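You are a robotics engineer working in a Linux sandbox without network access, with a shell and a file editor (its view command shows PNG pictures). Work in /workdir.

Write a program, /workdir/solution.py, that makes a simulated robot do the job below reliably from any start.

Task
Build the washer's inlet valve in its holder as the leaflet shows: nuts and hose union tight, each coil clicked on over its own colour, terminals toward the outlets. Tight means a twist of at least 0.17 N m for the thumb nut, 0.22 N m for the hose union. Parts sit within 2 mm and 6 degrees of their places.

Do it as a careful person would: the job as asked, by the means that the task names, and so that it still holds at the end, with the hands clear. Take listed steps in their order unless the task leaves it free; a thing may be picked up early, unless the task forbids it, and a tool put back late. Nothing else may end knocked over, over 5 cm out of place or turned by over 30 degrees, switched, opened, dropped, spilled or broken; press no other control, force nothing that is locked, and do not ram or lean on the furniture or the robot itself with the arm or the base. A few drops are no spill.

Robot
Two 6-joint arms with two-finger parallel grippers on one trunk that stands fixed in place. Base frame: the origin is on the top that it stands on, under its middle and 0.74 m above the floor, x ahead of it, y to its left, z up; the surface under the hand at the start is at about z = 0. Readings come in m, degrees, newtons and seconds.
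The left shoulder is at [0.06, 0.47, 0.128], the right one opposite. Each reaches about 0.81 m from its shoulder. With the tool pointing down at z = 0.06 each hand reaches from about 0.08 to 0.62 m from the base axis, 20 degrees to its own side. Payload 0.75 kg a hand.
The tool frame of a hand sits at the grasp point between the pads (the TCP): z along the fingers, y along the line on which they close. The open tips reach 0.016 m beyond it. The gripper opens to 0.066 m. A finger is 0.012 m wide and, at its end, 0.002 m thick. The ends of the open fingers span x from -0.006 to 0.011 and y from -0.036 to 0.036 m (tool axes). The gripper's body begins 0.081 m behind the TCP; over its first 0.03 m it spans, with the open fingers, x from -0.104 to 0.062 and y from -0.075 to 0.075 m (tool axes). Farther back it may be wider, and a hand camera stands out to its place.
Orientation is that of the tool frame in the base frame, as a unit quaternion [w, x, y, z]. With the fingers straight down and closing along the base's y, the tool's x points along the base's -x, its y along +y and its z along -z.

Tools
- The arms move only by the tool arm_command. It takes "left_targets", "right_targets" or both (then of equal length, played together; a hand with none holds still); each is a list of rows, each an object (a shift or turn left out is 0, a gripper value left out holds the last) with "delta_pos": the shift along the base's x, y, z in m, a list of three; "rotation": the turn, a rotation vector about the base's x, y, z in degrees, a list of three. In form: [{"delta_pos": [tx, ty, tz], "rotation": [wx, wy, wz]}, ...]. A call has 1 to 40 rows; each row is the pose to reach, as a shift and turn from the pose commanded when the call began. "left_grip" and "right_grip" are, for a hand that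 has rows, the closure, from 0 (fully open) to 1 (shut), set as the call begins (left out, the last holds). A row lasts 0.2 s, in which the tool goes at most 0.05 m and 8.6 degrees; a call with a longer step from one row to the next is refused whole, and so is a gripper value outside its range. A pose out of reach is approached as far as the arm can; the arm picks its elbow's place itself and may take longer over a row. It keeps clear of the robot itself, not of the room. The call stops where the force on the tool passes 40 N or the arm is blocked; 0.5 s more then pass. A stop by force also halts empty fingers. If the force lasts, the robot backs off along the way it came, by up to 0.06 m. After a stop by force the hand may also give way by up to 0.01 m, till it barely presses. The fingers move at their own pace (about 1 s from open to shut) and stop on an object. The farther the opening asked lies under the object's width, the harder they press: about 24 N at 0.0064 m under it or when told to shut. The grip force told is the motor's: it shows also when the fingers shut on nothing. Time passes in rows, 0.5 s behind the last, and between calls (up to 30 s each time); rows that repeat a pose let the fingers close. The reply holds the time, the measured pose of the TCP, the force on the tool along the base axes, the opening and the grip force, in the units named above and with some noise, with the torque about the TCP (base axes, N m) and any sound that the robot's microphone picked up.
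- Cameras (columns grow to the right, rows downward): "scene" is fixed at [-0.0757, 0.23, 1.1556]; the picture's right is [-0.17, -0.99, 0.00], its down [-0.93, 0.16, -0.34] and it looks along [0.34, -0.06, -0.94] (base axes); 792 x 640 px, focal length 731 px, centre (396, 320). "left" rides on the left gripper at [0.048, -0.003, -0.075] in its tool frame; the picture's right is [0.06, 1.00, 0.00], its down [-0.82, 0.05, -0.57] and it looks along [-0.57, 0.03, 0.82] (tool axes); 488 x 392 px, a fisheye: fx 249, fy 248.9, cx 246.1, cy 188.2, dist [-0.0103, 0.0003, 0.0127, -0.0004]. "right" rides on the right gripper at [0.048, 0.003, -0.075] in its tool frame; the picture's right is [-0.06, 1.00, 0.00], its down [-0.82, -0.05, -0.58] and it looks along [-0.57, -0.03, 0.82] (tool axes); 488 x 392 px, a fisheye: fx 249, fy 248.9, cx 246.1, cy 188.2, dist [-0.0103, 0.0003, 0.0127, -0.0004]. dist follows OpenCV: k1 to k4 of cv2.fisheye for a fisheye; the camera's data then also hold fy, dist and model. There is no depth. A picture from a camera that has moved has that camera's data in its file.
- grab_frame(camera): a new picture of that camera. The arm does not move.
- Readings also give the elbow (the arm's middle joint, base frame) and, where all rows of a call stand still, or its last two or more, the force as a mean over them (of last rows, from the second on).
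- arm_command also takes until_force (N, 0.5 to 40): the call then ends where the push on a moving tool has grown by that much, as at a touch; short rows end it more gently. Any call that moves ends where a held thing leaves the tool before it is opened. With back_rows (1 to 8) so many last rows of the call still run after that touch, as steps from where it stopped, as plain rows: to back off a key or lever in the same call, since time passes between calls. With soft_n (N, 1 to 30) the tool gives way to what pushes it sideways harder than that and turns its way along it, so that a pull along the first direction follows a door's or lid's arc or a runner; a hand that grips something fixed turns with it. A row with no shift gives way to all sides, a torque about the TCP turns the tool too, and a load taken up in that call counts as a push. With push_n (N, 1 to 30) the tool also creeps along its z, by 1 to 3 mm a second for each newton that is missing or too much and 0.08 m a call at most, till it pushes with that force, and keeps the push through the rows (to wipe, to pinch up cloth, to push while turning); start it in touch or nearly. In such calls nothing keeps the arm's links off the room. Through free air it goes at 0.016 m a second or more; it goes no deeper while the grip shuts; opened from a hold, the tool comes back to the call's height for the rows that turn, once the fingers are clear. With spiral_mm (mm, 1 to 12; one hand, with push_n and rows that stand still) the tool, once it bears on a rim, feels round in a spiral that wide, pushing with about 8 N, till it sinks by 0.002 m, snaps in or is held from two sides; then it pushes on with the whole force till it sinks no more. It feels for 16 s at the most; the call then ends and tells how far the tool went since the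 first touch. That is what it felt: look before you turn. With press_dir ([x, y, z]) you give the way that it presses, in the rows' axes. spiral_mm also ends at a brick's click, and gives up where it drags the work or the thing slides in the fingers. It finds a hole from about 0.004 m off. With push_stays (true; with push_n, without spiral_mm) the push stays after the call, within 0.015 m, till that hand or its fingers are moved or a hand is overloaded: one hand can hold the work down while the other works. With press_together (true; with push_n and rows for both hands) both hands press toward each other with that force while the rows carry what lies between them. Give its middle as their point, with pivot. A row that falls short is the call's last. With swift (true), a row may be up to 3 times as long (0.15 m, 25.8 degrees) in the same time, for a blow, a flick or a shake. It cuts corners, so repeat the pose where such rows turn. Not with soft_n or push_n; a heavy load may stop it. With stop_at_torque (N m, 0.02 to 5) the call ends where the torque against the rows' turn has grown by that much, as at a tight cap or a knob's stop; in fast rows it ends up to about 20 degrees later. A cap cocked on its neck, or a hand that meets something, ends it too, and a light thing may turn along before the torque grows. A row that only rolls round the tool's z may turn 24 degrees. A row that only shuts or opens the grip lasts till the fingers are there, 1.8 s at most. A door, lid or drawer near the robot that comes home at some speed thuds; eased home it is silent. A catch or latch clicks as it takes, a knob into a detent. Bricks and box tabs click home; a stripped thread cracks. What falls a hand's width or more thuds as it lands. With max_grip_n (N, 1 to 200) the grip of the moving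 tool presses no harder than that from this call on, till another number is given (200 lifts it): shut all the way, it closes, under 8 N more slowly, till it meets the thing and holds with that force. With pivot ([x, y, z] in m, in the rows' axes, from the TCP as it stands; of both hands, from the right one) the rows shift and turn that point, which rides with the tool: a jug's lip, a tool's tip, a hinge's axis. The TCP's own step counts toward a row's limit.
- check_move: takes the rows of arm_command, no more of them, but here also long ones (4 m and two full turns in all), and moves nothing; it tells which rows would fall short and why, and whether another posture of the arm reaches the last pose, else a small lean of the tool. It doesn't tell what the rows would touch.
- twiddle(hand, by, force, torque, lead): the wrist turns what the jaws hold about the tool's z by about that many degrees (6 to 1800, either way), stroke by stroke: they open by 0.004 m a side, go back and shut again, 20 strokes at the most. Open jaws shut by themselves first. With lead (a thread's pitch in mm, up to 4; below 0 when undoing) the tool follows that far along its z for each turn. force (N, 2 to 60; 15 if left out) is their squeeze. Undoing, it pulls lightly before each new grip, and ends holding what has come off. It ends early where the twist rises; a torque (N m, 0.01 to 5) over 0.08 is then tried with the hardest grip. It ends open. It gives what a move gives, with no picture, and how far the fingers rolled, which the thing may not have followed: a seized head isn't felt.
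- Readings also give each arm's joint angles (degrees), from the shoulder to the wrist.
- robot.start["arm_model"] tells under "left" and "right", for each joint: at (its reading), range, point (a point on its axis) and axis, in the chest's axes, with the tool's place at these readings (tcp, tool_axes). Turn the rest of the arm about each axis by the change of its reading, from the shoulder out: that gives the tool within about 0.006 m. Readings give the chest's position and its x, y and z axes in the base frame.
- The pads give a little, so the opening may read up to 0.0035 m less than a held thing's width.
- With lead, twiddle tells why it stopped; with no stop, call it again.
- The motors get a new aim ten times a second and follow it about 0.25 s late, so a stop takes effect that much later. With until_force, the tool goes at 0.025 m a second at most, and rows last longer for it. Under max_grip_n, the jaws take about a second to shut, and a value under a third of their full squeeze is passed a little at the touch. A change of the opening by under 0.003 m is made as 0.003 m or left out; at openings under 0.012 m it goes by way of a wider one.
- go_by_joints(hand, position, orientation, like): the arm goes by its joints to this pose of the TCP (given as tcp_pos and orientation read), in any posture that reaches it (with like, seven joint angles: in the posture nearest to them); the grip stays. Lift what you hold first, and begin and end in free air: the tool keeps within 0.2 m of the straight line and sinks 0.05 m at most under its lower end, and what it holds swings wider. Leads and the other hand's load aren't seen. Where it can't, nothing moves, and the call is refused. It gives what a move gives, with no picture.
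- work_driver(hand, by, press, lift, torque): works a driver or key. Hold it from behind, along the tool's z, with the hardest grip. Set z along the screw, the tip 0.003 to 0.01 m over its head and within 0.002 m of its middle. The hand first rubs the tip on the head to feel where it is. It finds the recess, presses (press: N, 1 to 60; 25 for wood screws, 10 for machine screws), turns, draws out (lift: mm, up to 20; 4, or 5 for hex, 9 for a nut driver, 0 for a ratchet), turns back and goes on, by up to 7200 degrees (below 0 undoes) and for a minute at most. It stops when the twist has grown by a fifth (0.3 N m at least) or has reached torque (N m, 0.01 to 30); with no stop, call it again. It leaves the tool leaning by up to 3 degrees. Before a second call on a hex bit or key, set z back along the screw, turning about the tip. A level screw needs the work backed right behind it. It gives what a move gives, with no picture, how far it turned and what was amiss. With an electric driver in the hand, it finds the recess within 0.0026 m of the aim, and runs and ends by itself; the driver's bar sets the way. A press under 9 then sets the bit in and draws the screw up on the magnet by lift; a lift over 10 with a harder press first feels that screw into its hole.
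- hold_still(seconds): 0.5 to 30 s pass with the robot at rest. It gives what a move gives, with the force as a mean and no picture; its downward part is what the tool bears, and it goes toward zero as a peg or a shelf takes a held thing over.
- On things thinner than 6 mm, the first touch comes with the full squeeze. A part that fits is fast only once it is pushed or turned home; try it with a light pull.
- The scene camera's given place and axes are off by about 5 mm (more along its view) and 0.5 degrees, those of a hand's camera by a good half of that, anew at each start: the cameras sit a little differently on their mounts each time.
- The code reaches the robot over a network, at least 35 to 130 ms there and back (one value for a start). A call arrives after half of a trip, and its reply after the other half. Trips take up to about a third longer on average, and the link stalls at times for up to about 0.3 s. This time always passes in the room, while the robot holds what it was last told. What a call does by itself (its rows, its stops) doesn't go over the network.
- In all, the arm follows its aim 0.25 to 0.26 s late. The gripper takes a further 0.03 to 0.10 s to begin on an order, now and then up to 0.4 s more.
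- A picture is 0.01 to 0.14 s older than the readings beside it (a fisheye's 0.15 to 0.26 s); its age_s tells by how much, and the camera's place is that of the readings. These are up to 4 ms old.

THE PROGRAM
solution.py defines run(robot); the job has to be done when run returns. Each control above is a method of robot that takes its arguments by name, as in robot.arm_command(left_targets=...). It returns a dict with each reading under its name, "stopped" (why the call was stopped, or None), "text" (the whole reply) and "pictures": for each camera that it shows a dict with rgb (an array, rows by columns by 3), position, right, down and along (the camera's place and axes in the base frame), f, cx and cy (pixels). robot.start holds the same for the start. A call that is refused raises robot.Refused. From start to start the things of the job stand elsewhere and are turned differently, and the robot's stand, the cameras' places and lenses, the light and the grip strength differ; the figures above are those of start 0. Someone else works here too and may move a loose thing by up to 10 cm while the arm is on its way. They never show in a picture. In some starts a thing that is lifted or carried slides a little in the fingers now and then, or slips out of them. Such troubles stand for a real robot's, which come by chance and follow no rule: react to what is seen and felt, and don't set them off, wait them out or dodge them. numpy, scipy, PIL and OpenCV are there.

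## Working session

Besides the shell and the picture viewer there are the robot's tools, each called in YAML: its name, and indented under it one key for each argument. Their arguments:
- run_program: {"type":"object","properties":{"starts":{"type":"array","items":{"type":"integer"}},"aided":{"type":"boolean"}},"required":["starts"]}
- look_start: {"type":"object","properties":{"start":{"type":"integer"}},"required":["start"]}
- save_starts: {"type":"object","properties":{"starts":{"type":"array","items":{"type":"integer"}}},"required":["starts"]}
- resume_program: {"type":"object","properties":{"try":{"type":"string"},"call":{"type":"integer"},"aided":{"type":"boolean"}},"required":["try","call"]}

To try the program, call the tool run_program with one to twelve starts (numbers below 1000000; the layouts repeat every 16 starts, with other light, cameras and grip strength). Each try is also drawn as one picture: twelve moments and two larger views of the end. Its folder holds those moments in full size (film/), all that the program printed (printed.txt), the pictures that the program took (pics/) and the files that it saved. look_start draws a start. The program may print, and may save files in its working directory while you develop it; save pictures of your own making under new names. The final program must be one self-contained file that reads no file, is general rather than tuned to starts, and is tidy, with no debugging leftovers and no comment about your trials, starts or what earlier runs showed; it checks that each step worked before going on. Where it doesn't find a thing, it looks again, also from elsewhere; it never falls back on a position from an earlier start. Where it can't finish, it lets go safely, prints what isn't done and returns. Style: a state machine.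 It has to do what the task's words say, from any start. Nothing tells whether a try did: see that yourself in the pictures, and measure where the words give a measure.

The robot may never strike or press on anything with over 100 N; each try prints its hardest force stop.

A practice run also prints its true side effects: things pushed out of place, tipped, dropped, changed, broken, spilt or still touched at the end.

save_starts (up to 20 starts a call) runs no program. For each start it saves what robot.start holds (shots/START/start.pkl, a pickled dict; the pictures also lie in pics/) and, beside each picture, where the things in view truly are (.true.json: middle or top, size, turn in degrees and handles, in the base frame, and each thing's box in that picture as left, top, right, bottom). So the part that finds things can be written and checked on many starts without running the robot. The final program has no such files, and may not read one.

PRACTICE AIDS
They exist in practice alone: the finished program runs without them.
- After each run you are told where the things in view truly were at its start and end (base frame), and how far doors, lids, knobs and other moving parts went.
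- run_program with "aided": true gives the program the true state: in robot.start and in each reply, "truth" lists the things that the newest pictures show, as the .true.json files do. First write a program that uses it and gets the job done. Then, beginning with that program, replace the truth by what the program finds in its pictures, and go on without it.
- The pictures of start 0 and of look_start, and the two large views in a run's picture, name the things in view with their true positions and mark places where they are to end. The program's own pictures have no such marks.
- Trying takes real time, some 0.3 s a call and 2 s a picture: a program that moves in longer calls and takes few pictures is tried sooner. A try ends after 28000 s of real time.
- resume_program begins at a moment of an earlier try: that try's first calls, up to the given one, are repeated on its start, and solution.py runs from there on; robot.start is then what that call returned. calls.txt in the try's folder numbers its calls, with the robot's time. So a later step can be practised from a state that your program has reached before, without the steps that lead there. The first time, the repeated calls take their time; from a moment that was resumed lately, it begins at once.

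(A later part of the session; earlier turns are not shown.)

```bash
cd /workdir; cat src/k_job.py
```

```text
# ---------------------------------------------------------------- the job

# Poses round each shoulder: radius, azimuth, height, heading from the azimuth, pitch.
SURVEY = {
    "left": [(.45, -60, .14, 0, -20), (.5, -60, .14, -120, -20), (.4, -60, .14, -40, -20), (.4, -60, .1, 80, -20),
             (.5, -75, .14, 80, -20), (.45, -70, .08, 40, 0), (.3, -75, .14, -120, -20), (.3, -80, .09, 0, 25),
             (.25, -90, .14, 40, -20), (.2, -105, .14, 40, -20), (.25, -60, .09, -60, 0), (.35, -45, .1, 40, 25),
             (.3, -45, .14, -40, -20), (.25, -30, .14, -80, -20), (.25, -15, .14, -120, -20),
             (.25, -15, .14, -80, -20), (.25, -15, .14, 120, -20), (.25, -30, .14, 120, -20)],
    "right": [(.45, 45, .14, 40, -20), (.5, 45, .1, 40, -20), (.5, 30, .1, 40, -20), (.4, 30, .09, 40, 25),
              (.45, 30, .1, 0, -20), (.45, 45, .1, 0, -20), (.5, 45, .1, -40, -20), (.5, 45, .14, -120, -20),
              (.55, 60, .09, 0, 25), (.5, 75, .14, -80, -20), (.45, 75, .14, -120, -20), (.3, 75, .14, -120, -20),
              (.2, 75, .14, -80, -20), (.25, 75, .14, 0, -20), (.32, 80, .14, 0, -20), (.35, 55, .09, 60, 0),
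              (.3, 35, .12, -40, 0)]}
PARK = {"left": (.24, -35, .2, 0, 0), "right": (.24, 20, .2, 0, 0)}
STOCK = ((HOLDER, 1, 0), (BODY, 1, 0), (PLATE, 1, 14), (RACK, 1, 0), (SEAL, 1, 22), (COIL, 3, 0), (UNION, 1, 0),
         (NUT, 2, 0), (TUBE, 3, 0), (DIAPHRAGM, 3, 0), (STRAINER, 1, 0), (PLUNGER, 3, 5))   # count, height (mm)
FINGERTIPS = Pose(16.5 * MM * EZ)               # on the wrist's axis
PADS = Pose(np.array([3.7, 0, 16.5]) * MM)      # between the middles of the tips
IN_HAND = np.array([1.5 * MM, 0.2 * MM, 2 * MM, 0.3 * DEG, 3 * DEG, 0.3 * DEG])     # along the tool's axes
UNMOVED = np.array([0.4 * MM, 0.2 * MM, 0.2 * MM, 0.3 * DEG, 0.3 * DEG, 0.3 * DEG])
IN_SEAT = np.array([1 * MM, 1 * MM, 3 * MM, 4 * DEG, 4 * DEG, 3 * DEG])
SEATED = np.array([2 * MM, 2 * MM, 2.5 * MM, 6 * DEG, 6 * DEG, 5 * DEG])
FEELERS = MM * np.array([0 * EX, 0 * EX, EX, -EX, EY, -EY, 2 * EX, -2 * EX])      # how to aim off, try by try


def round_shoulder(arm, radius, azimuth, z, heading, pitch):
    place = arm.shoulder[:2] + radius * np.array([np.cos(azimuth * DEG), np.sin(azimuth * DEG)])
    return Pose(np.r_[place, z], hand_axes((azimuth + heading) * DEG, pitch * DEG))


class Job:
    """A state machine: each state is a method that returns the next one, or raises Trouble."""

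    PATIENCE = 20       # troubles that one step may meet

    def __init__(self, robot):
        self.robot = robot
        self.arms = [Arm(robot, side) for side in ("left", "right")]
        self.arm = self.arms[0]             # the one that works; the other is parked
        self.room, self.built, self.todo = Room(), [], list(STEPS)
        self.calibration_views, self.surveys = [], 0
        self.leads = []                     # places where a missing thing may lie
        self.troubles = self.misses = self.tamps = 0        # in this step; a miss is a time it did not go in
        self.thing = self.held = None       # the thing being put in, and its pose in the tool's frame
        self.felt_home = False              # whether the hand felt it reach its seat, come tight or click

    def run(self):
        state = self.begin
        while state:
            checkpoint(self, state)  # DEV
            try:
                state = state()
            except (Trouble, self.robot.Refused, np.linalg.LinAlgError) as trouble:
                print("%s: %s" % (self.todo[0].name if self.todo else "end", trouble))
                self.troubles += 1
                state = self.after_trouble(state)

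    def after_trouble(self, state):
        if state == self.finish:
            return None
        if state == self.give_up:
            return self.finish
        if self.troubles > self.PATIENCE:
            return self.give_up
        if state in (self.screw, self.screw_again, self.press, self.tamp):
            return self.let_go
        if state in (self.locate, self.take):
            self.room.mishaps.append(self.route.start @ self.route.hold)
        return state if state == self.survey else self.recover

    # ------------------------------------------------------------ moving about

    def use(self, arm):
        if arm is not self.arm:
            self.park()
            arm.read(self.arm.reply)
            self.arm = arm

    def nearer_arm(self, point):
        return min(self.arms, key=lambda arm: arm.radius(point))

    def park(self):
        self.travel(round_shoulder(self.arm, *PARK[self.arm.side]))

    @property
    def skyline(self):
        """The height of the tallest thing."""
        return max([0.05] + [thing.top for thing in self.built])

    @property
    def hang(self):
        """How far the hand or its load reaches under the TCP."""
        return max(20 * MM, self.arm.pose.p[2] - self.load.bottom) if self.held else 20 * MM

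    @property
    def load(self):
        return Thing(self.thing.kind, self.arm.pose @ self.held)

    def travel(self, goal, opening=None):
        """Goes to a pose over the top of everything."""
        arm, height = self.arm, self.skyline + 28 * MM + self.hang
        arm.move(*arm.way_up(arm.pose, height), *arm.way_up(goal, height)[::-1], goal, opening=opening)

    def rise(self, top):
        """Draws the hand and its load slowly up till they are clear of that height."""
        self.arm.move(*self.arm.way_up(self.arm.pose, top + 6 * MM + self.hang), pace=0.008)

    def look_from(self, places):
        """Views from those of these poses round the shoulder that the arm can take."""
        arm, views = self.arm, []
        for radius, azimuth, z, heading, pitch in places:
            z = max(z, self.skyline + 0.05) if self.built else z
            for back in (0, 0.04, 0.08):
                pose = round_shoulder(arm, radius - back, azimuth, z, heading, pitch)
                if mast_gap(pose) > 0 and arm.posture(pose) is not None:
                    (arm.move if views else self.travel)(pose, opening=arm.WIDEST)
                    views.append(arm.view())
                    break
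        if not views:
            raise Trouble("the place cannot be looked at")
        return views

    def look_round(self, point, spread):
        """Views of a place from four sides."""
        self.use(self.nearer_arm(point))
        arm = self.arm
        radius, azimuth = np.clip(arm.radius(point), 0.2 + spread, 0.5 - spread), arm.azimuth(point)
        return self.look_from([(radius + spread * out, (azimuth + spread * side / radius) / DEG, 0.12, heading, -20)
                               for out, side, heading in ((0, 1, -100), (-1, 0, -30), (1, 0, 30), (0, -1, 100))])

    # ------------------------------------------------------------ finding the things

    def begin(self):
        self.arm = self.arms[1]
        self.use(self.arms[0])
        return self.survey

    def survey(self):
        """Looks all over the table, from other places each time; the first views also calibrate the arms."""
        change = np.array([-0.01, 4, 0, 12, 0]) * (0, 1, -1)[self.surveys % 3]
        self.surveys += 1
        views = []
        for arm in sorted(self.arms, key=lambda arm: arm is not self.arm):
            self.use(arm)
            views += self.look_from(SURVEY[arm.side] + change)
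        if not self.room.things:
            self.calibration_views += views
            if min(calibrate(self.arms, self.calibration_views)) < 150:
                raise Trouble("the hands' views of the table do not agree")
        self.calibration_views = []
        self.take_stock(views, Room.AREA)
        self.room.map_table(views)
        self.leads = strangers(views, self.room.things) if self.missing else []
        return self.survey if self.missing and self.surveys == 1 else self.choose

    def search(self):
        """Looks for the step's thing where it was last, then wherever something unknown showed, then everywhere."""
        if self.thing:
            self.room.things.remove(self.thing)
            self.leads, self.thing = [self.thing.middle], None
        kind, visited = self.todo[0].kind, []
        known = len(self.room.of_kind(kind))
        while self.leads and len(visited) < 4:
            place = self.leads.pop(0)
            views = self.look_round(place, 0.06)
            self.take_stock(views, place[:2] + [[-0.17], [0.17]], place)
            if len(self.room.of_kind(kind)) > known and HOLDER not in self.missing:
                return self.choose
            visited.append(place)
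            self.leads += [lead for lead in strangers(views, self.room.things)
                           if np.linalg.norm(np.array(visited + self.leads) - lead, axis=1).min() > 0.06]
            say("leads", *self.leads)  # DEV
        self.troubles += 3
        return self.survey

    @property
    def missing(self):
        return [kind for kind, count, _ in STOCK if len(self.room.of_kind(kind)) < count]

    def take_stock(self, views, window, middle=None):
        """Forgets the loose things that the views no longer show, and adds the missing ones that they do show."""
        room, maps = self.room, EdgeMaps(views, *window)
        for thing in list(room.things):
            if thing not in self.built and thing.kind not in (HOLDER, STAND) and (
                    middle is None or np.linalg.norm(thing.pose.p - middle) < 0.065 + thing.kind.radius):
                room.things.remove(thing)
                seen = seen_in(views, thing, room.things)
                in_rack = thing.kind is PLUNGER and not thing.fallen and thing.bottom > 3 * MM      # better found by its hole
                if seen.support > 0.38 and coloured_like(seen.kind, seen.colour) and not in_rack:
                    room.things.append(seen)
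                else: say("forgot", seen)  # DEV
        for kind, count, usual in STOCK:
            missing = count - len(room.of_kind(kind))
            if missing:
                lost = self.surveys > 1 or middle is not None
                found = (find_lost if lost else find)(kind, usual * MM, maps, missing, room.things)
                room.things += found + [Thing(STAND, plate.pose.raised(-usual * MM)) for plate in found
                                        if kind is PLATE and not room.of_kind(STAND) and plate.bottom > 13 * MM]
                if found: say("found", *found)  # DEV

    # ------------------------------------------------------------ fetching

    def choose(self):
        """Picks the thing for the next step, the arm and the way to hold it."""
        if not self.todo:
            return self.finish
        self.step = step = self.todo[0]
        loose = [thing for thing in self.room.of_kind(step.kind) if thing not in self.built]
        if step.kind is COIL:
            colours = [self.rings[BORES.index(round(later.seat.p[0] / MM))] for later in self.todo]
            loose = [coil for colour, coil in by_colour(loose, colours).items() if colour == colours[0]]
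        if not loose or not self.room.of_kind(HOLDER):
            raise Trouble("not found")
        relayed = self.thing
        for thing in sorted(loose, key=lambda thing: (thing is not relayed, np.linalg.norm(thing.pose.p - self.seat().p))):
            found = not thing.fallen and self.bringings(thing, thing is relayed) or turnings(self.arms, self.room, thing)
            if found:
                break
        else:
            raise Trouble("no hand can bring it from where it is")
        self.thing, self.route = thing, min(found, key=lambda route: route.cost + route.relay)
        self.grip, self.felt_home, self.route.arm.clicked = self.route.grip, False, False
        self.turned = self.seat().inverse @ self.route.goal
        say("==", step.name, self.route.arm.side, self.route.cost, "relay" * self.route.relay, "r", self.route.arm.radius(self.route.start.p), self.route.arm.radius(self.route.goal.p), "lean", np.arccos(-(self.route.start @ self.route.hold).R[2, 2]) / DEG, np.arccos(-(self.route.goal @ self.route.hold).R[2, 2]) / DEG, "tilt", self.route.start.tilt / DEG, self.route.goal.tilt / DEG)  # DEV
        return self.locate

    def bringings(self, thing, relayed):
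        """The ways of bringing a standing thing to its seat, with one hand or by way of the table."""
        goal, grip = self.seat(), GRIPS[thing.kind]
        found = [route for arm in self.arms for route in routes(arm, self.room, thing, goal, grip)]
        if any(route.cost < grip.detour or relayed for route in found):
            return found
        return found + relays(self.nearer_arm(thing.pose.p), self.nearer_arm(goal.p), self.room, thing, goal, grip)

    def seat(self):
        if self.step.kind is BODY:
            return self.room.of_kind(HOLDER)[0].pose @ BODY_IN_HOLDER
        return self.built[0].pose @ self.step.seat

    def holding(self):
        arm, grip = self.arm, self.grip
        least = grip.shut - 2 * MM if grip.shut else grip.width - 5 * MM
        return arm.squeeze > 0.8 and least < arm.opening < grip.width + 1 * MM

    @property
    def load_kind(self):
        """The load's shape in the fingers; the soft things, which are not squeezed all the way, give."""
        share = min((self.arm.opening + 1 * MM) / self.grip.width, 1) if self.grip.shut else 1
        return self.thing.kind.squashed(share)

    def locate(self):
        """Brings the open hand over the thing and finds its exact place."""
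        route, thing = self.route, self.thing
        self.use(route.arm)
        arm, kind, blockers = self.arm, thing.kind, thing.neighbours(self.room.things)
        tool, opening = route.start @ route.hold, self.grip.wide
        above = tool.raised(lift_needed(tool, thing.top + 8 * MM))
        if kind is PLUNGER:         # only its long sides show well, so it takes two views to place it
            self.travel(above.raised(15 * MM), opening)
            views = [arm.side_view()]
            arm.move(above)
        else:
            self.travel(above, opening)
            views = []
        views.append(arm.view())
        seen = fit_around(kind, route.start, views, blockers)
        say("look", seen, route.start.way_to(seen.pose))  # DEV
        if kind is NUT and self.troubles <= self.PATIENCE:
            flipped = fit_around(kind, kind.flipped(route.start), views, blockers)
            say("flipped", flipped.support)  # DEV
            if flipped.support > max(seen.support + 0.07, 0.4):
                thing.pose, self.troubles = flipped.pose, self.troubles + 1
                return self.choose
        if seen.support < 0.35 - kind.faint:
            raise Trouble("it is no longer where it was")
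        thing.pose = seen.pose
        return self.take

    def take(self):
        """Grips the thing, sees how it lies in the fingers and lifts it."""
        arm, thing, kind = self.arm, self.thing, self.thing.kind
        tool, blockers = thing.pose @ self.route.hold, thing.neighbours(self.room.things)
        if isinstance(self.grip, Pinch):
< truncated lines 287-315 >
... Pose(PADS.p - 4 * MM * EZ), -view.tool.R[2]
        if self.thing.kind is PLUNGER:          # its ends show plainly only now that it is out of its rack
            shifts = np.outer(np.linspace(-3 * MM, 3 * MM, 9), np.cross(EY, down))
            seen = self.load_in(view, [self.held.moved(shift) for shift in shifts], spread=UNMOVED)
            say("plunger", seen.support, self.held.way_to(seen.pose))  # DEV
            if seen.support > 0.25:
                self.held = self.held_look = seen.pose
        still = self.load_in(view, [self.held_look])
        moved = self.load_in(view, [pads.moved(slide * MM * down, swing * DEG * EY) @ pads.inverse @ self.held_look
                                    for slide in (0, 3, 6, 9) for swing in (0, -10, 10, -22, 22)])
        seen = moved if moved.support > max(still.support + 0.18, 0.45) else still
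        slid = self.held_look.way_to(seen.pose)
        say("in hand", still.support, moved.support, self.arm.opening, slid, self.held_look.way_to(moved.pose))  # DEV
        if seen is moved or (seen.support > 0.45 and np.abs(slid[[0, 2, 4]] / (2 * MM, 3 * MM, 4 * DEG)).max() > 1):
            self.held, self.held_look = self.held.moved(slid[:3], slid[3:]), seen.pose
            say("SLID")  # DEV
        return view

    def carry(self):
        route = self.route
        if route.relay:
            self.travel((route.goal @ route.hold).raised(10 * MM))
            self.look_at_load()
            return self.set_down
        self.travel((self.seat() @ self.turned).raised(self.step.entry + 10 * MM) @ self.held.inverse)
        view = self.look_at_load()
        if self.built:
            body, load = self.built[0], Thing(self.thing.kind, view.tool @ self.held)
            seen = fit(BODY, body.pose, [view], IN_POCKET, (2, 1.5, 1.5), [load] + self.built[1:])
            say("body", seen.support, body.pose.way_to(seen.pose))  # DEV
            if seen.support > 0.25:
                body.pose = seen.pose
        self.play = np.zeros(3)
        if self.thing.kind is SEAL:         # the strainer, whose stem it goes over, may stand a little off the middle
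            strainer = self.seat() @ Pose(-FLANGE * MM * EZ)
            seen = fit(STRAINER, strainer, [view], IN_POCKET, (2, 1.5, 1.5), [load])
            self.play = (seen.pose.p - strainer.p) * (seen.support > 0.4)
            say("play", seen.support, self.play * 1000)  # DEV
        return self.put_in

    # ------------------------------------------------------------ putting in

    def enter(self, aim, level):
        """Lines the load up just over the height at which it meets a guide, and dips it in."""
        arm = self.arm
        arm.move(aim.raised(level + 3 * MM) @ self.held.inverse, pace=0.005, free=level == self.step.entry)
        arm.settle(aim.raised(level), self.held, 0.45 * MM, 1.7 * MM, (0.4 if self.thing.kind.period else 5) * DEG, 3 * MM)
        say("hover", arm.tries, aim.way_to(arm.pose @ self.held))  # DEV
        arm.dip(arm.height_over(aim, self.held) - level + 3 * MM)
        say("dip", aim.way_to(arm.pose @ self.held), arm.force)  # DEV

    def release(self):
        arm = self.arm
        top = max(self.skyline, self.load.top) if self.held else self.skyline
        arm.relax(max(self.grip.wide if self.route.relay else self.grip.width + 2 * PLACE_GAP, arm.opening))
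        self.held = None
        self.rise(top)

    def set_down(self):
        """Leaves the load on the table: for the other hand, or to drop into a better stance."""
        thing, goal, pinched = self.thing, self.route.goal, isinstance(self.grip, Pinch)
        self.arm.lower(thing.kind.grounded(goal @ self.route.hold @ self.held) if pinched else goal, self.held)
        left_at = Pose(np.r_[self.load.pose.p[:2], goal.p[2]], goal.R)
        self.release()
        if pinched:
            thing.pose, self.troubles = goal, self.troubles + 1
            return self.search if self.troubles <= self.PATIENCE else self.give_up
        seen = fit_around(thing.kind, left_at, [self.arm.view()], ())
        say("relayed", seen, goal.way_to(seen.pose))  # DEV
        thing.pose = seen.pose
        if seen.support < 0.33 - thing.kind.faint:
            raise Trouble("it is not where it was set down")
        return self.choose

    def put_in(self):
        """Enters the load guide by guide; where it bears on a rim, lifts it a little and tries again beside."""
        arm, step = self.arm, self.step
        seat, level = (self.seat() @ self.turned).moved(self.play), step.entry
        for _ in range(3 + len(step.guides)):
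            aim = seat.moved(hand_axes(heading_and_lean(arm.pose.R)[0]) @ FEELERS[self.misses % len(FEELERS)])
            self.enter(aim, level)
            ahead = step.guides[step.guides < level - 5 * MM]
            goal = ahead[0] + 5 * MM if len(ahead) else step.rest
            left = arm.lower(aim.raised(goal), self.held)
            if left > 3 * MM and step.kind is SEAL:         # a catch swings it in the light grip
                self.misses = len(FEELERS)
                break
            if 3 * MM < left < 7 * MM and step.kind is PLATE and not len(ahead):        # it may hang lower than thought
                return self.let_go
            if left > 3 * MM:
                level = step.entry if goal + left > step.entry - 2 * MM else goal + left
                self.misses += 1
            elif len(ahead):
                level = ahead[0]
            elif step.kind in THREADS:
                return self.screw
            else:
                return self.press
        raise Trouble("it does not go in")

    def regrip(self, angle, height, spot=FINGERTIPS):
        """Opens, rolls back to an angle and takes hold again, with that spot of the tool that far above the seat."""
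        arm = self.arm
        if arm.opening < self.grip.width + PLACE_GAP:
            arm.relax(self.grip.width + 2 * PLACE_GAP)
        arm.send(arm.rolled(angle, 22 * DEG))
        tips = Pose(self.seat().p + height * EZ, hand_axes(heading_and_lean(arm.pose.R)[0]))
        if np.hypot(*((arm.pose @ spot).p - tips.p)[:2]) > 6 * MM:
            raise Trouble("the hand is pushed off")
        arm.settle(tips, spot, 0.9 * MM, 1.2 * MM, 8 * DEG)
        arm.grip(0)
        say("regrip", arm.tries, ((arm.pose @ spot).p - self.seat().p) * 1000, arm.opening)  # DEV
        if not self.holding():
            raise Trouble("the fingers did not get it")

    def screw(self):
        """Turns a nut or the union down stroke by stroke, till it meets its seat and comes tight."""
        arm, grip, rise = self.arm, self.grip, self.step.rest
        pitch, tight = THREADS[self.thing.kind]
        self.thing.pose, self.held = self.seat() @ self.turned, None
        arm.relax(grip.width + 2 * PLACE_GAP)
        first, last = arm.roll_range()
        for _ in range(int(2 * np.pi * (rise / pitch + 4) / (last - first))):
            self.regrip(first, grip.span[0] + rise)
            before = arm.joints[5]
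            arm.bear_down(1.5 * MM)
            met = arm.twist(last, 12 * DEG, 0.6 * tight)
            rise = max(rise - pitch * abs(arm.joints[5] - before) / (2 * np.pi), 0)
            say("stroke", met, (arm.joints[5] - before) / DEG, ((arm.pose @ FINGERTIPS).p - self.seat().p) * 1000, arm.opening)  # DEV
            if met and self.tighten(first, min(rise, 1 * MM), tight):
                self.felt_home = True
                return self.let_go
        raise Trouble("it does not come tight")

    def tighten(self, first, rise, tight):
        """Short strokes, each from a fresh grip, till they meet more than the twist asked for and get no further;
        tells whether they did."""
        arm, met = self.arm, 0
        for start in first + np.arange(8) * 7 * DEG:
            self.regrip(start, self.grip.span[0] + rise, PADS)
            met += arm.twist(start + 35 * DEG, 5 * DEG, 1.3 * tight)
            say("tighten", met, (arm.chain.screw * arm.joints[5] - start) / DEG, ((arm.pose @ PADS).p - self.seat().p) * 1000, arm.opening)  # DEV
            if met > (1 if arm.chain.screw * arm.joints[5] - start < 10 * DEG else 3):
                return True
        return False

    def screw_again(self):
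        """Brings the open hand down again round the thing in its seat."""
        self.use(self.route.arm)
        tool = self.thing.pose.raised(self.step.rest) @ self.route.hold
        above = tool.raised(self.thing.kind.height)
        self.travel(above, self.grip.width + 2 * PLACE_GAP)
        self.arm.settle(above, height=2 * MM, yaw=5 * DEG)
        self.arm.move(tool, pace=0.005)
        return self.screw

    def press(self):
        """With the thing at its seat: a coil is home only once it is pushed till it clicks."""
        if self.thing.kind is COIL:
            self.arm.push(33)
            say("press", self.arm.clicked, self.seat().way_to(self.arm.pose))  # DEV
        self.felt_home = self.thing.kind is not COIL
        return self.let_go

    def tamp(self):
        """Presses on a thing from above with the fingertips, and feels whether it is at its seat."""
        self.use(self.route.arm)
        arm, thing = self.arm, self.thing
        opening, height = np.array(STRADDLE[thing.kind]) * MM
        tool = Pose(thing.pose.p + height * EZ, (thing.pose @ self.route.hold).R) @ PADS.inverse
        tool = tool.raised(lift_needed(tool, thing.pose.p[2] + height))
        self.travel(tool.raised(self.step.entry + 8 * MM), opening)
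        for height in (self.step.entry + 2 * MM, 6 * MM):
            if arm.lower(tool.raised(height)) < 2 * MM:
                arm.settle(tool.raised(height), height=2 * MM, yaw=2 * DEG)
        arm.lower(tool.raised(-5 * MM * (thing.kind in MOUTHS)))
        say("tamped", tool.way_to(arm.pose))  # DEV
        if not -4.5 * MM < arm.height_over(tool) < 2.5 * MM:
            self.felt_home = False
            raise Trouble("it is not felt at its seat")
        return self.press

    def let_go(self):
        self.thing.pose = self.seat() @ self.turned
        self.felt_home |= self.thing.kind is COIL and self.arm.clicked
        self.release()
        return self.check

    def inspect(self, views):
        """The thing, if the views show it at its seat, and whether it sits right there."""
        seat, kind, blockers = self.thing.pose, self.thing.kind, self.thing.neighbours(self.room.things)
        if kind in MOUTHS:          # their edges are faint in the body, but what they cover is dark
            others = [thing for thing in self.built[1:] if np.hypot(*(thing.pose.p - seat.p)[:2]) > 10 * MM]
            say("covered", [colour_of(self.thing, [view], MOUTHS[kind], others)[0].round(2).item() for view in views])  # DEV
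            covered = all(colour_of(self.thing, [view], MOUTHS[kind], others)[0] > 0.25 for view in views)
            return self.thing if covered else None, covered
        home = fit(kind, seat, views, IN_SEAT, (2.5, 2, 1.5, 1.5), blockers)
        high = best_fit(kind, [seat.raised(z * MM) for z in (4, 8, 12)], views, IN_SEAT, blockers=blockers)
        seen = high if high.support > home.support + 0.1 else home
        say("placed", home.support, high.support, seat.way_to(seen.pose), colour_of(seen, views))  # DEV
        off = np.abs(seat.way_to(seen.pose) / SEATED)
        if kind is PLATE:       # pale on the pale body: where the views leave a doubt, the fingertips decide
            return seen, self.tamps > 0 or (seen.support > 0.3 and off.max() < 1)
        if seen.support < (0.3 if coloured_like(kind, colour_of(seen, views)) else 0.55):
            return None, False
        askew = kind in (SEAL, COIL) and seen.support < 0.45
        if kind is DIAPHRAGM and self.felt_home:        # black in a black bore: its height is felt better than seen
            off[2] /= 3
        return seen, off.max() < 1 and not askew

    def check(self):
        """Looks whether the thing sits in its seat; from more sides where one view leaves a doubt."""
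        arm, thing, kind = self.arm, self.thing, self.thing.kind
        arm.move(arm.pose.raised(12 * MM), opening=0.05)
        views = [arm.view()] + ([arm.side_view()] if kind is PLUNGER else [])
        seen, right = self.inspect(views)
        if kind is BODY or not right:
            views = self.look_round(thing.pose.p, 0.04) + views * (kind not in MOUTHS)
            seen, right = self.inspect(views)
        if not seen:
            raise Trouble("it is not in its seat")
        if not (right and self.felt_home):
            print("%s: it is not home yet" % self.step.name)
            self.troubles += 1
            if self.troubles > self.PATIENCE:
                return self.give_up
            if kind in THREADS:
                return self.screw_again
            self.tamps += 1
            if self.tamps % 3 and (right or kind is not COIL):
                return self.tamp
            thing.pose = seen.pose
            return self.choose
        if kind is BODY:
            thing.pose = fit(BODY, thing.pose, views, blockers=thing.neighbours(self.room.things)).pose
            self.rings = ring_colours(thing, views)
            say("rings", self.rings)  # DEV
        self.built.append(thing)
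        self.todo.pop(0)
        self.thing, self.troubles, self.misses, self.tamps, self.room.mishaps = None, 0, 0, 0, []
        return self.choose

    # ------------------------------------------------------------ when things go wrong, and the end

    def recover(self):
        """Comes up from where the hand is; goes on with its load, or looks for the thing again."""
        arm = self.arm
        if self.held and self.holding():
            self.rise((arm.pose @ self.held).p[2] + self.step.entry)
            if self.misses >= len(FEELERS):         # it may not lie in the fingers as thought: take it anew
                self.route, self.misses = (asides(self.room, self.thing, self.route) + [self.route])[0], 0
            return self.carry
        if self.held and not self.route.relay and np.hypot(*(self.load.pose.p - self.seat().p)[:2]) < 10 * MM:
            return self.let_go          # it may have dropped into its seat
        if self.held:
            self.thing.pose = upright(*self.load.middle[:2])
        if self.thing:
            self.release()
        return self.search

    def give_up(self):
        """Leaves a load on a free spot, or where it came from."""
        if self.held and self.holding():
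            place = ([route.goal for route in asides(self.room, self.thing, self.route)] + [self.route.start])[0]
            self.rise(self.skyline)
            self.travel(place.raised(20 * MM) @ self.held.inverse)
            self.arm.lower(place, self.held)
        if self.thing:
            self.release()
        return self.finish

    def finish(self):
        print("Not done: " + ", ".join(step.name for step in self.todo) if self.todo else "The valve is built.")
        self.park()
        return None
```

```bash
cd /workdir; sed -n 280,320p src/k_job.py; cat src/i_steps.py src/j_find.py
```

```text
        return self.take

    def take(self):
        """Grips the thing, sees how it lies in the fingers and lifts it."""
        arm, thing, kind = self.arm, self.thing, self.thing.kind
        tool, blockers = thing.pose @ self.route.hold, thing.neighbours(self.room.things)
        if isinstance(self.grip, Pinch):
            arm.settle(tool.raised(arm.height_over(tool)), side=1 * MM, height=3 * MM, yaw=3 * DEG)
        arm.move(tool, pace=0.012)
        arm.settle(tool, side=0.8 * MM, height=0.8 * MM, yaw=(1 if kind.period else 2 if thing.fallen else 5) * DEG)
        arm.grip(self.grip.shut)
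        view = arm.view()
        if not self.holding():
            raise Trouble("the fingers did not get it")
        across = view.tool.R[:, 1]
        centred = thing.pose.moved(across * (across @ (view.tool.p - tool.p)))
        gripped = fit(self.load_kind, centred, [view], reaches=(3, 2, 1.5, 1.5), blockers=blockers)
        plain = kind is not PLUNGER and gripped.support > 0.35 and np.linalg.norm(gripped.middle - Thing(kind, centred).middle) < 2 * MM
        self.held = view.tool.inverse @ (gripped.pose if plain else centred)
        self.held_look = self.load_in(view, [self.held], blockers).pose
        say("gripped", arm.tries, arm.opening, arm.squeeze, gripped.support, plain, centred.way_to(gripped.pose), self.held.way_to(self.held_look))  # DEV
        arm.move(arm.pose.raised(0.02), pace=0.008)
        return self.carry

    def load_in(self, view, guesses, blockers=(), spread=IN_HAND):
        """The load in the tool's frame, as this view alone shows it."""
        seen = best_fit(self.load_kind, [view.tool @ held for held in guesses], [view], spread, reaches=(2.5, 1.5, 1.5),
                        blockers=blockers, axes=view.tool.R)
        return Thing(seen.kind, view.tool.inverse @ seen.pose, seen.support)

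    def look_at_load(self):
        """Makes sure that the load is still there, and follows it where it has slid or swung; gives the view."""
        view = self.arm.view()
        if not self.holding():
            raise Trouble("it slipped out of the fingers")
        pads, down = Pose(PADS.p - 4 * MM * EZ), -view.tool.R[2]
        if self.thing.kind is PLUNGER:          # its ends show plainly only now that it is out of its rack
            shifts = np.outer(np.linspace(-3 * MM, 3 * MM, 9), np.cross(EY, down))
            seen = self.load_in(view, [self.held.moved(shift) for shift in shifts], spread=UNMOVED)
            say("plunger", seen.support, self.held.way_to(seen.pose))  # DEV
            if seen.support > 0.25:


# ---------------------------------------------------------------- the leaflet's steps

LEANS = (0, -15, -25, 15, 25, 35)
GRIPS = {
    BODY: Grip((4, 16.5), 32, (0, 10, 20), yaws=(90,), spots=((0, 30), (0, 33))),
    DIAPHRAGM: Grip((10, 16), 12, LEANS, squeeze=7.5),
    PLUNGER: Grip((17, 30), 7, LEANS),
    TUBE: Grip((25, 42), 17.3, LEANS),
    PLATE: Grip((-3.5, 7.5), 32, (0, 15, 25, 35), spots=((0, 0), (-12, 0)), rolls=(0, -4, 4, -8, 8), drop=2.5),
    NUT: Grip((3, 14), 22, spare=LEANS[1:], turns=True),
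    STRAINER: Grip((18, 28), 12, LEANS),
    SEAL: Grip((0.5, 5.5), 24, spare=LEANS[1:], squeeze=3.2),
    UNION: Grip((4, 19), 35, spare=LEANS[1:], turns=True),
    COIL: Grip((18, 26), 30, spare=LEANS[1:], yaws=(90, -90)),
}
PINCHES = {
    BODY: [Pinch((0, 30, 10), 32, 20, EX), Pinch((-60, 0, 14), 36, 20), Pinch((60, 0, 14), 36, 20)],
    DIAPHRAGM: [Pinch((0, 0, 1.5), 23, 45, squeeze=11), Pinch((0, 0, 12), 12, 45, squeeze=7.5)],
    PLUNGER: [Pinch((0, 0, 21), 7, 3), Pinch((0, 0, 9), 7, 3)],
    TUBE: [Pinch((0, 0, 6.5), 30, 25), Pinch((0, 0, 20), 17.3, 25), Pinch((0, 0, 33), 17.3, 25)],
    PLATE: [Pinch((x, 0, 2), 32, 20) for x in (0, -20, 20, -45, 45, -65, 65)],
    NUT: [Pinch((0, 0, 8.6), 22, 25), Pinch((0, 7, 7), 14, 25, EZ)],
    STRAINER: [Pinch((0, 0, 14), 24, 35), Pinch((0, 0, 5), 17.2, 35), Pinch((0, 0, 23), 12, 35)],
    SEAL: [Pinch((0, 0, 3), 24, 45, squeeze=3.2)],
    UNION: [Pinch((0, 0, 10), 35, 35), Pinch((0, 0, 32), 17, 35)],
    COIL: [Pinch((0, 0, 13), 30, 30, EX), Pinch((0, -4, 10.5), 38, 30)],
}
THREADS = {NUT: (1 * MM, 0.17), UNION: (1.8 * MM, 0.22)}      # pitch, and twist when tight
MOUTHS = {PLUNGER: [(0, 0, z) for z in (10, 11, 12)], TUBE: spots_round(10, 4.3)}     # dark till it sits in its seat
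STRADDLE = {BODY: (27, 24), DIAPHRAGM: (6, 16), PLUNGER: (0, 30), TUBE: (6, 42), PLATE: (22, 4), STRAINER: (6, 28),
            SEAL: (17, 5), COIL: (21, 26)}      # opening and height (mm) at which the fingertips can press a thing down


class Step:
    """One thing to put in. Its seat is in the body's frame; it meets its guides at these heights above the seat, and
    comes to rest on its thread at rest above it."""

    def __init__(self, name, kind, seat, *guides, rest=0.0):
        self.name, self.kind, self.seat = name, kind, Pose(np.array(seat) * MM)
        self.guides, self.entry, self.rest = np.array(guides) * MM, guides[0] * MM, rest * MM


SIDES = {-80: "left", -40: "left", 0: "middle", 40: "right", 80: "right"}
BODY_IN_HOLDER = Pose((0, -15 * MM, 12 * MM))
STEPS = ([Step("valve body", BODY, (0, 0, 0), 13)]
         + [Step(SIDES[x] + " diaphragm", DIAPHRAGM, (x, 0, 15), 9) for x in BORES]
         + [Step(SIDES[x] + " plunger", PLUNGER, (x, 0, 21), 10) for x in BORES]
         + [Step(SIDES[x] + " guide tube", TUBE, (x, 0, 19.5), 31.5, 11.5) for x in BORES]
         + [Step("clamp plate", PLATE, (0, 0, 28), 33.5, 19.5)]
         + [Step(SIDES[x] + " thumb nut", NUT, (x, 0, 32), 16, rest=5.7) for x in STUDS]
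         + [Step("strainer", STRAINER, (0, INLET, 32), 13), Step("seal", SEAL, (0, INLET, 32 + FLANGE), 11.8),
            Step("hose union", UNION, (0, INLET, 37.7), 8.5, rest=5.6)]
         + [Step(SIDES[x] + " coil", COIL, (x, 0, 32), 29.5) for x in (0, -40, 40)])


# ---------------------------------------------------------------- telling the things apart

TRUNK = 0.07        # the radius of the robot's own foot
HUES = {"red": 8 * DEG, "yellow": 48 * DEG, "green": 100 * DEG}      # against the table's colour
RACK_HOLES = (-15.3 * MM, 24.7 * MM, 64.7 * MM)     # along the rack, away from the peg that holds the seal


def hue(colour):
    return np.angle(np.log(colour) @ np.exp(2j * np.pi * np.arange(3) / 3))


def redness(colour):
    return np.log(colour[0] / colour[2])


def by_colour(coils, colours):
    """Shares out these colours among the coils."""
    def mismatch(names):
        return sum(wrapped(hue(coil.colour) - HUES[name]) ** 2 for coil, name in zip(coils, names))

    return dict(zip(min(permutations(colours, len(coils)), key=mismatch), coils))


def ring_colours(body, views):
    """The colours of the three outlets' rings, in the order of the bores."""
    hues = [hue(colour_of(body, views, [(x + across, -22, 15.2) for across in (-1.5, 0, 1.5)], [body])) for x in BORES]
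    return [list(HUES)[rank] for rank in np.argsort(np.argsort(hues))]


def coloured_like(kind, colour):
    """Whether a colour, in shares of the table's, is one that this kind of thing can have."""
    red, green = np.log(colour[:2] / colour[2])
    grey = 0.1 < red < 0.75 and abs(green - 0.4 * red) < 0.15
    return {DIAPHRAGM: colour[0] < 0.4 and colour.max() < 0.7, STRAINER: red < -0.1 and colour[2] > 0.65,
            PLUNGER: -0.2 < red < 0.85 and colour[2] > 0.45,
            TUBE: grey and colour[0] > 1.1, UNION: grey and 0.6 < colour[0] < 1.9, PLATE: grey,
            NUT: red > 0.75 and green > 0.5 * red and colour[0] > 0.35,
            SEAL: red > 0.8 and green < 0.65 * red and colour[0] > 0.5,
            COIL: max(red, green) > 0.25 and colour.max() > 0.35}.get(kind, True)


def stands_free(thing, views, others):
    """Whether bare table shows round a thing, wherever the others do not hide it: not so round a printed picture, or
    at the table's edge."""
    points = circle_points(thing.middle * (1, 1, 0), thing.kind.radius + 30 * MM, EX, EY, 4 * MM)[0]
    bare = np.concatenate([table_mask(colours_at(view, points, others + [thing]), view.arm)
                           for view in best_views(thing.kind, thing.pose, views)])
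    return bare.sum() + 4 > (0.65 if thing.fallen else 0.45) * len(bare)


def right_way_up(coil, views):
    """A coil that stands on one of its ends is upright if its terminals show from above, as a thin line of brass."""
    ends = sorted([coil.pose, COIL.flipped(coil.pose)], key=lambda pose: pose.tilt)
    across = ends[0](np.array([(x, y, 24.5) for y in np.linspace(-21.8, -16.2, 9) for x in (-5.5, -3.5, 3.5, 5.5)]) * MM)
    lines = []
    for view in views:
        colours = colours_at(view, across, []) / view.arm.table_colour
        if len(colours) == len(across):
            brass = (colours[:, 1] - colours[:, 2]).reshape(9, 4).mean(1)
            lines += [brass[k] - max(brass[:k].min(), brass[k + 1:].min()) for k in (3, 4, 5)]
    say("brass", np.array(lines))  # DEV
    if lines:
        coil.pose = ends[int(max(lines) < 0.08)]
    return coil


def apart(thing, others):
    return all(other.distance(thing.pose([(0, 0, 0.75 * thing.kind.height)]))[0] > 2 * MM for other in others)


def surest(found, views, count, things):
    """The first so many of these (merit, thing) that look like their kind and do not take each other's room."""
    kept = []
    for _, thing in sorted(found, key=lambda entry: -entry[0]):
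        if (len(kept) < count and apart(thing, kept) and coloured_like(thing.kind, thing.colour)
                and stands_free(thing, views, things)):
            kept.append(thing)
    return kept


def seen_in(views, thing, things, spread=FLAT, **options):
    """A thing, with its colour, as the best of these views show it among the other things."""
    views, blockers = best_views(thing.kind, thing.pose, views), thing.neighbours(things)
    if thing.kind is PLUNGER and spread is FLAT:        # so thin that one edge is easily taken for the other
        seen = fit_around(PLUNGER, thing.pose, views, blockers)
    else:
        seen = fit(thing.kind, thing.pose, views, spread, blockers=blockers, **options)
    seen.colour = colour_of(seen, views, blockers=blockers)
    return seen


def racked(rack, views, things):
    """The plungers that stand in a rack, greyer than its wood. The seal, if it is there, tells which end has the holes."""
    pegs = [rack.pose.inverse(seal.pose.p)[0] for seal in things if seal.kind is SEAL and rack.distance([seal.pose.p])[0] < 0.012]
    shifts = [(x, y, 0) for x, y in product((-1.2 * MM, 0, 1.2 * MM), repeat=2)]
    for side, x in product([side for side in (-1, 1) if all(side * peg < 0.04 for peg in pegs)], RACK_HOLES):
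        hole = rack.pose @ Pose((side * x, 0, 5 * MM))
        near = best_views(PLUNGER, hole, views)
        seen = best_fit(PLUNGER, map(hole.moved, shifts), near, IN_POCKET, reaches=(1.5, 1.5, 1.5), blockers=[rack])
        seen.colour = colour_of(seen, near)
        if seen.support > 0.25 and redness(seen.colour) < 0.8 * redness(colour_of(rack, near)):
            yield seen


def find(kind, height, maps, count, things):
    """Up to so many things of a kind, besides these things, that stand as they were laid out."""
    if kind is PLUNGER:
        found = [(seen.support, seen) for rack in things if rack.kind is RACK for seen in racked(rack, maps.views, things)]
    else:
        seen = [(score, seen_in(maps.views, Thing(kind, pose), things))
                for score, pose in maps.candidates(kind, Pose(height * EZ), count + (2 if kind.period else 8))
                if apart(Thing(kind, pose), things)]
        found = [(score + thing.support, thing) for score, thing in seen if thing.support > 0.42]
    return surest([(merit, thing) for merit, thing in found if apart(thing, things)], maps.views, count, things)


def rests(thing, things):
    """Whether a thing there would touch the table or something else, and reach into nothing."""
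    edges, core = thing.pose(joined(piece.edges(EZ, 3 * MM) for piece in thing.kind.shape)[0]), thing.pose(thing.kind.core)
    near = thing.neighbours(things)
    return (abs(min([edges[:, 2].min()] + [other.gap(edges).min() for other in near])) < 3 * MM
            and all((other.gap(core) < -1 * MM).mean() < 0.1 for other in near))


def strangers(views, things):
    """Places where several views show something small on the bare table that is none of these things."""
    places, found = [], []
    for view in views:
        _, _, stats, centres = cv2.connectedComponentsWithStats((table_mask(view.image, view.arm) * view.clear == 0).astype(np.uint8))
        for area, ray in zip(stats[1:, cv2.CC_STAT_AREA], view.lens.rays(centres[1:]) @ view.pose.R.T):
            reach = (view.pose.p[2] - 8 * MM) / max(-ray[2], 1e-3)
            place = view.pose.p + reach * ray
            if reach < 0.5 and 8 * MM < np.sqrt(area) * reach / view.lens.focal[0] < 50 * MM and not any(
                    thing.distance([place])[0] < 15 * MM or np.linalg.norm(thing.middle - place) < 25 * MM for thing in things):
                places.append(place)
    places = np.reshape([place for place in places if np.linalg.norm(place) > TRUNK], (-1, 3))
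    while len(places):
        near = np.linalg.norm(places[:, None] - places, axis=2) < 15 * MM
        most = near[near.sum(1).argmax()]
        if most.sum() < 2:
            break
        found.append(places[most].mean(0))
        places = places[np.linalg.norm(places - found[-1], axis=1) > 0.06]
    return found


def lying_at(kind, place, views, things):
    """The thing on the table there, in whichever stance and turn its edges fit best."""
    spot = Thing(kind, upright(*place[:2]))
    poses = [spot.pose.moved(rotation=yaw * DEG * EZ) @ stance for stance in kind.stances
             for yaw in range(0, 360 if kind.period or np.sin(stance.tilt) > 0.1 else 1, 30)]
    best = best_fit(kind, poses, best_views(kind, spot.pose, views, 4), reaches=(5, 3, 2, 1.5), blockers=spot.neighbours(things))
    return seen_in(views, best, things)


def find_lost(kind, height, maps, count, things):
    """As find, for things that may have fallen: they lie anyhow, on the table or on and against what stands there."""
    views = [blind_to(things, view) for view in maps.views]
    rest, lying = EdgeMaps(views, maps.low, maps.high), []
    for stance in kind.stances:
        lying += islice(((score, pose) for score, pose in rest.candidates(kind, stance, 60)
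                         if stands_free(Thing(kind, pose), maps.views, things)), count + 6)
    perched = list(lying)
    for base in things:
        corners = base.pose(base.kind.corners)[:, :2]
        low, high = np.maximum(corners.min(0) - 25 * MM, maps.low), np.minimum(corners.max(0) + 25 * MM, maps.high)
        if base.kind in (HOLDER, RACK, STAND) and (high - low).min() > 30 * MM:
            above = EdgeMaps(views, low, high)
            perched += [one for z in range(4, 53 if base.kind is HOLDER else 21, 8) for stance in kind.stances
                        for one in above.candidates(kind, stance.raised(z * MM), 3)]
    perched = [(score, pose) for score, pose in perched
               if all(np.median(other.distance(pose.raised(8 * MM)(kind.spots))) > 2 * MM for other in things)]
    seen = [(0.05, seen_in(views, Thing(kind, pose), things)) for _, pose in lying]
    seen += [(0, seen_in(views, Thing(kind, pose), things, LOOSE, reaches=(6, 4, 3, 2, 1.5, 1.5)))
             for _, pose in sorted(perched, key=lambda entry: -entry[0])[:40]]
    places = strangers(maps.views, things)[:count + 3]
    for _, thing in sorted(seen, key=lambda entry: -entry[1].support)[:6]:
        if thing.bottom < 3 * MM and all(np.linalg.norm(thing.middle - place) > 15 * MM for place in places):
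            places.append(thing.middle)
    seen += [(0.05, lying_at(kind, place, views, things)) for place in places]
    found = [(bonus + thing.support, thing) for bonus, thing in seen if thing.support > 0.42 and rests(thing, things)]
    if height:
        found += [(0.15 + kind.faint + thing.support, thing) for thing in find(kind, height, maps, count, things)]
    for merit, thing in sorted(found, key=lambda entry: -entry[0])[:4]: say('   cand', thing, thing.pose.tilt / DEG, merit, thing.colour)  # DEV
    return [right_way_up(thing, best_views(kind, thing.pose, maps.views)) if kind is COIL and np.sin(thing.pose.tilt) < 0.4
            else thing for thing in surest(found, maps.views, count, things)]
```

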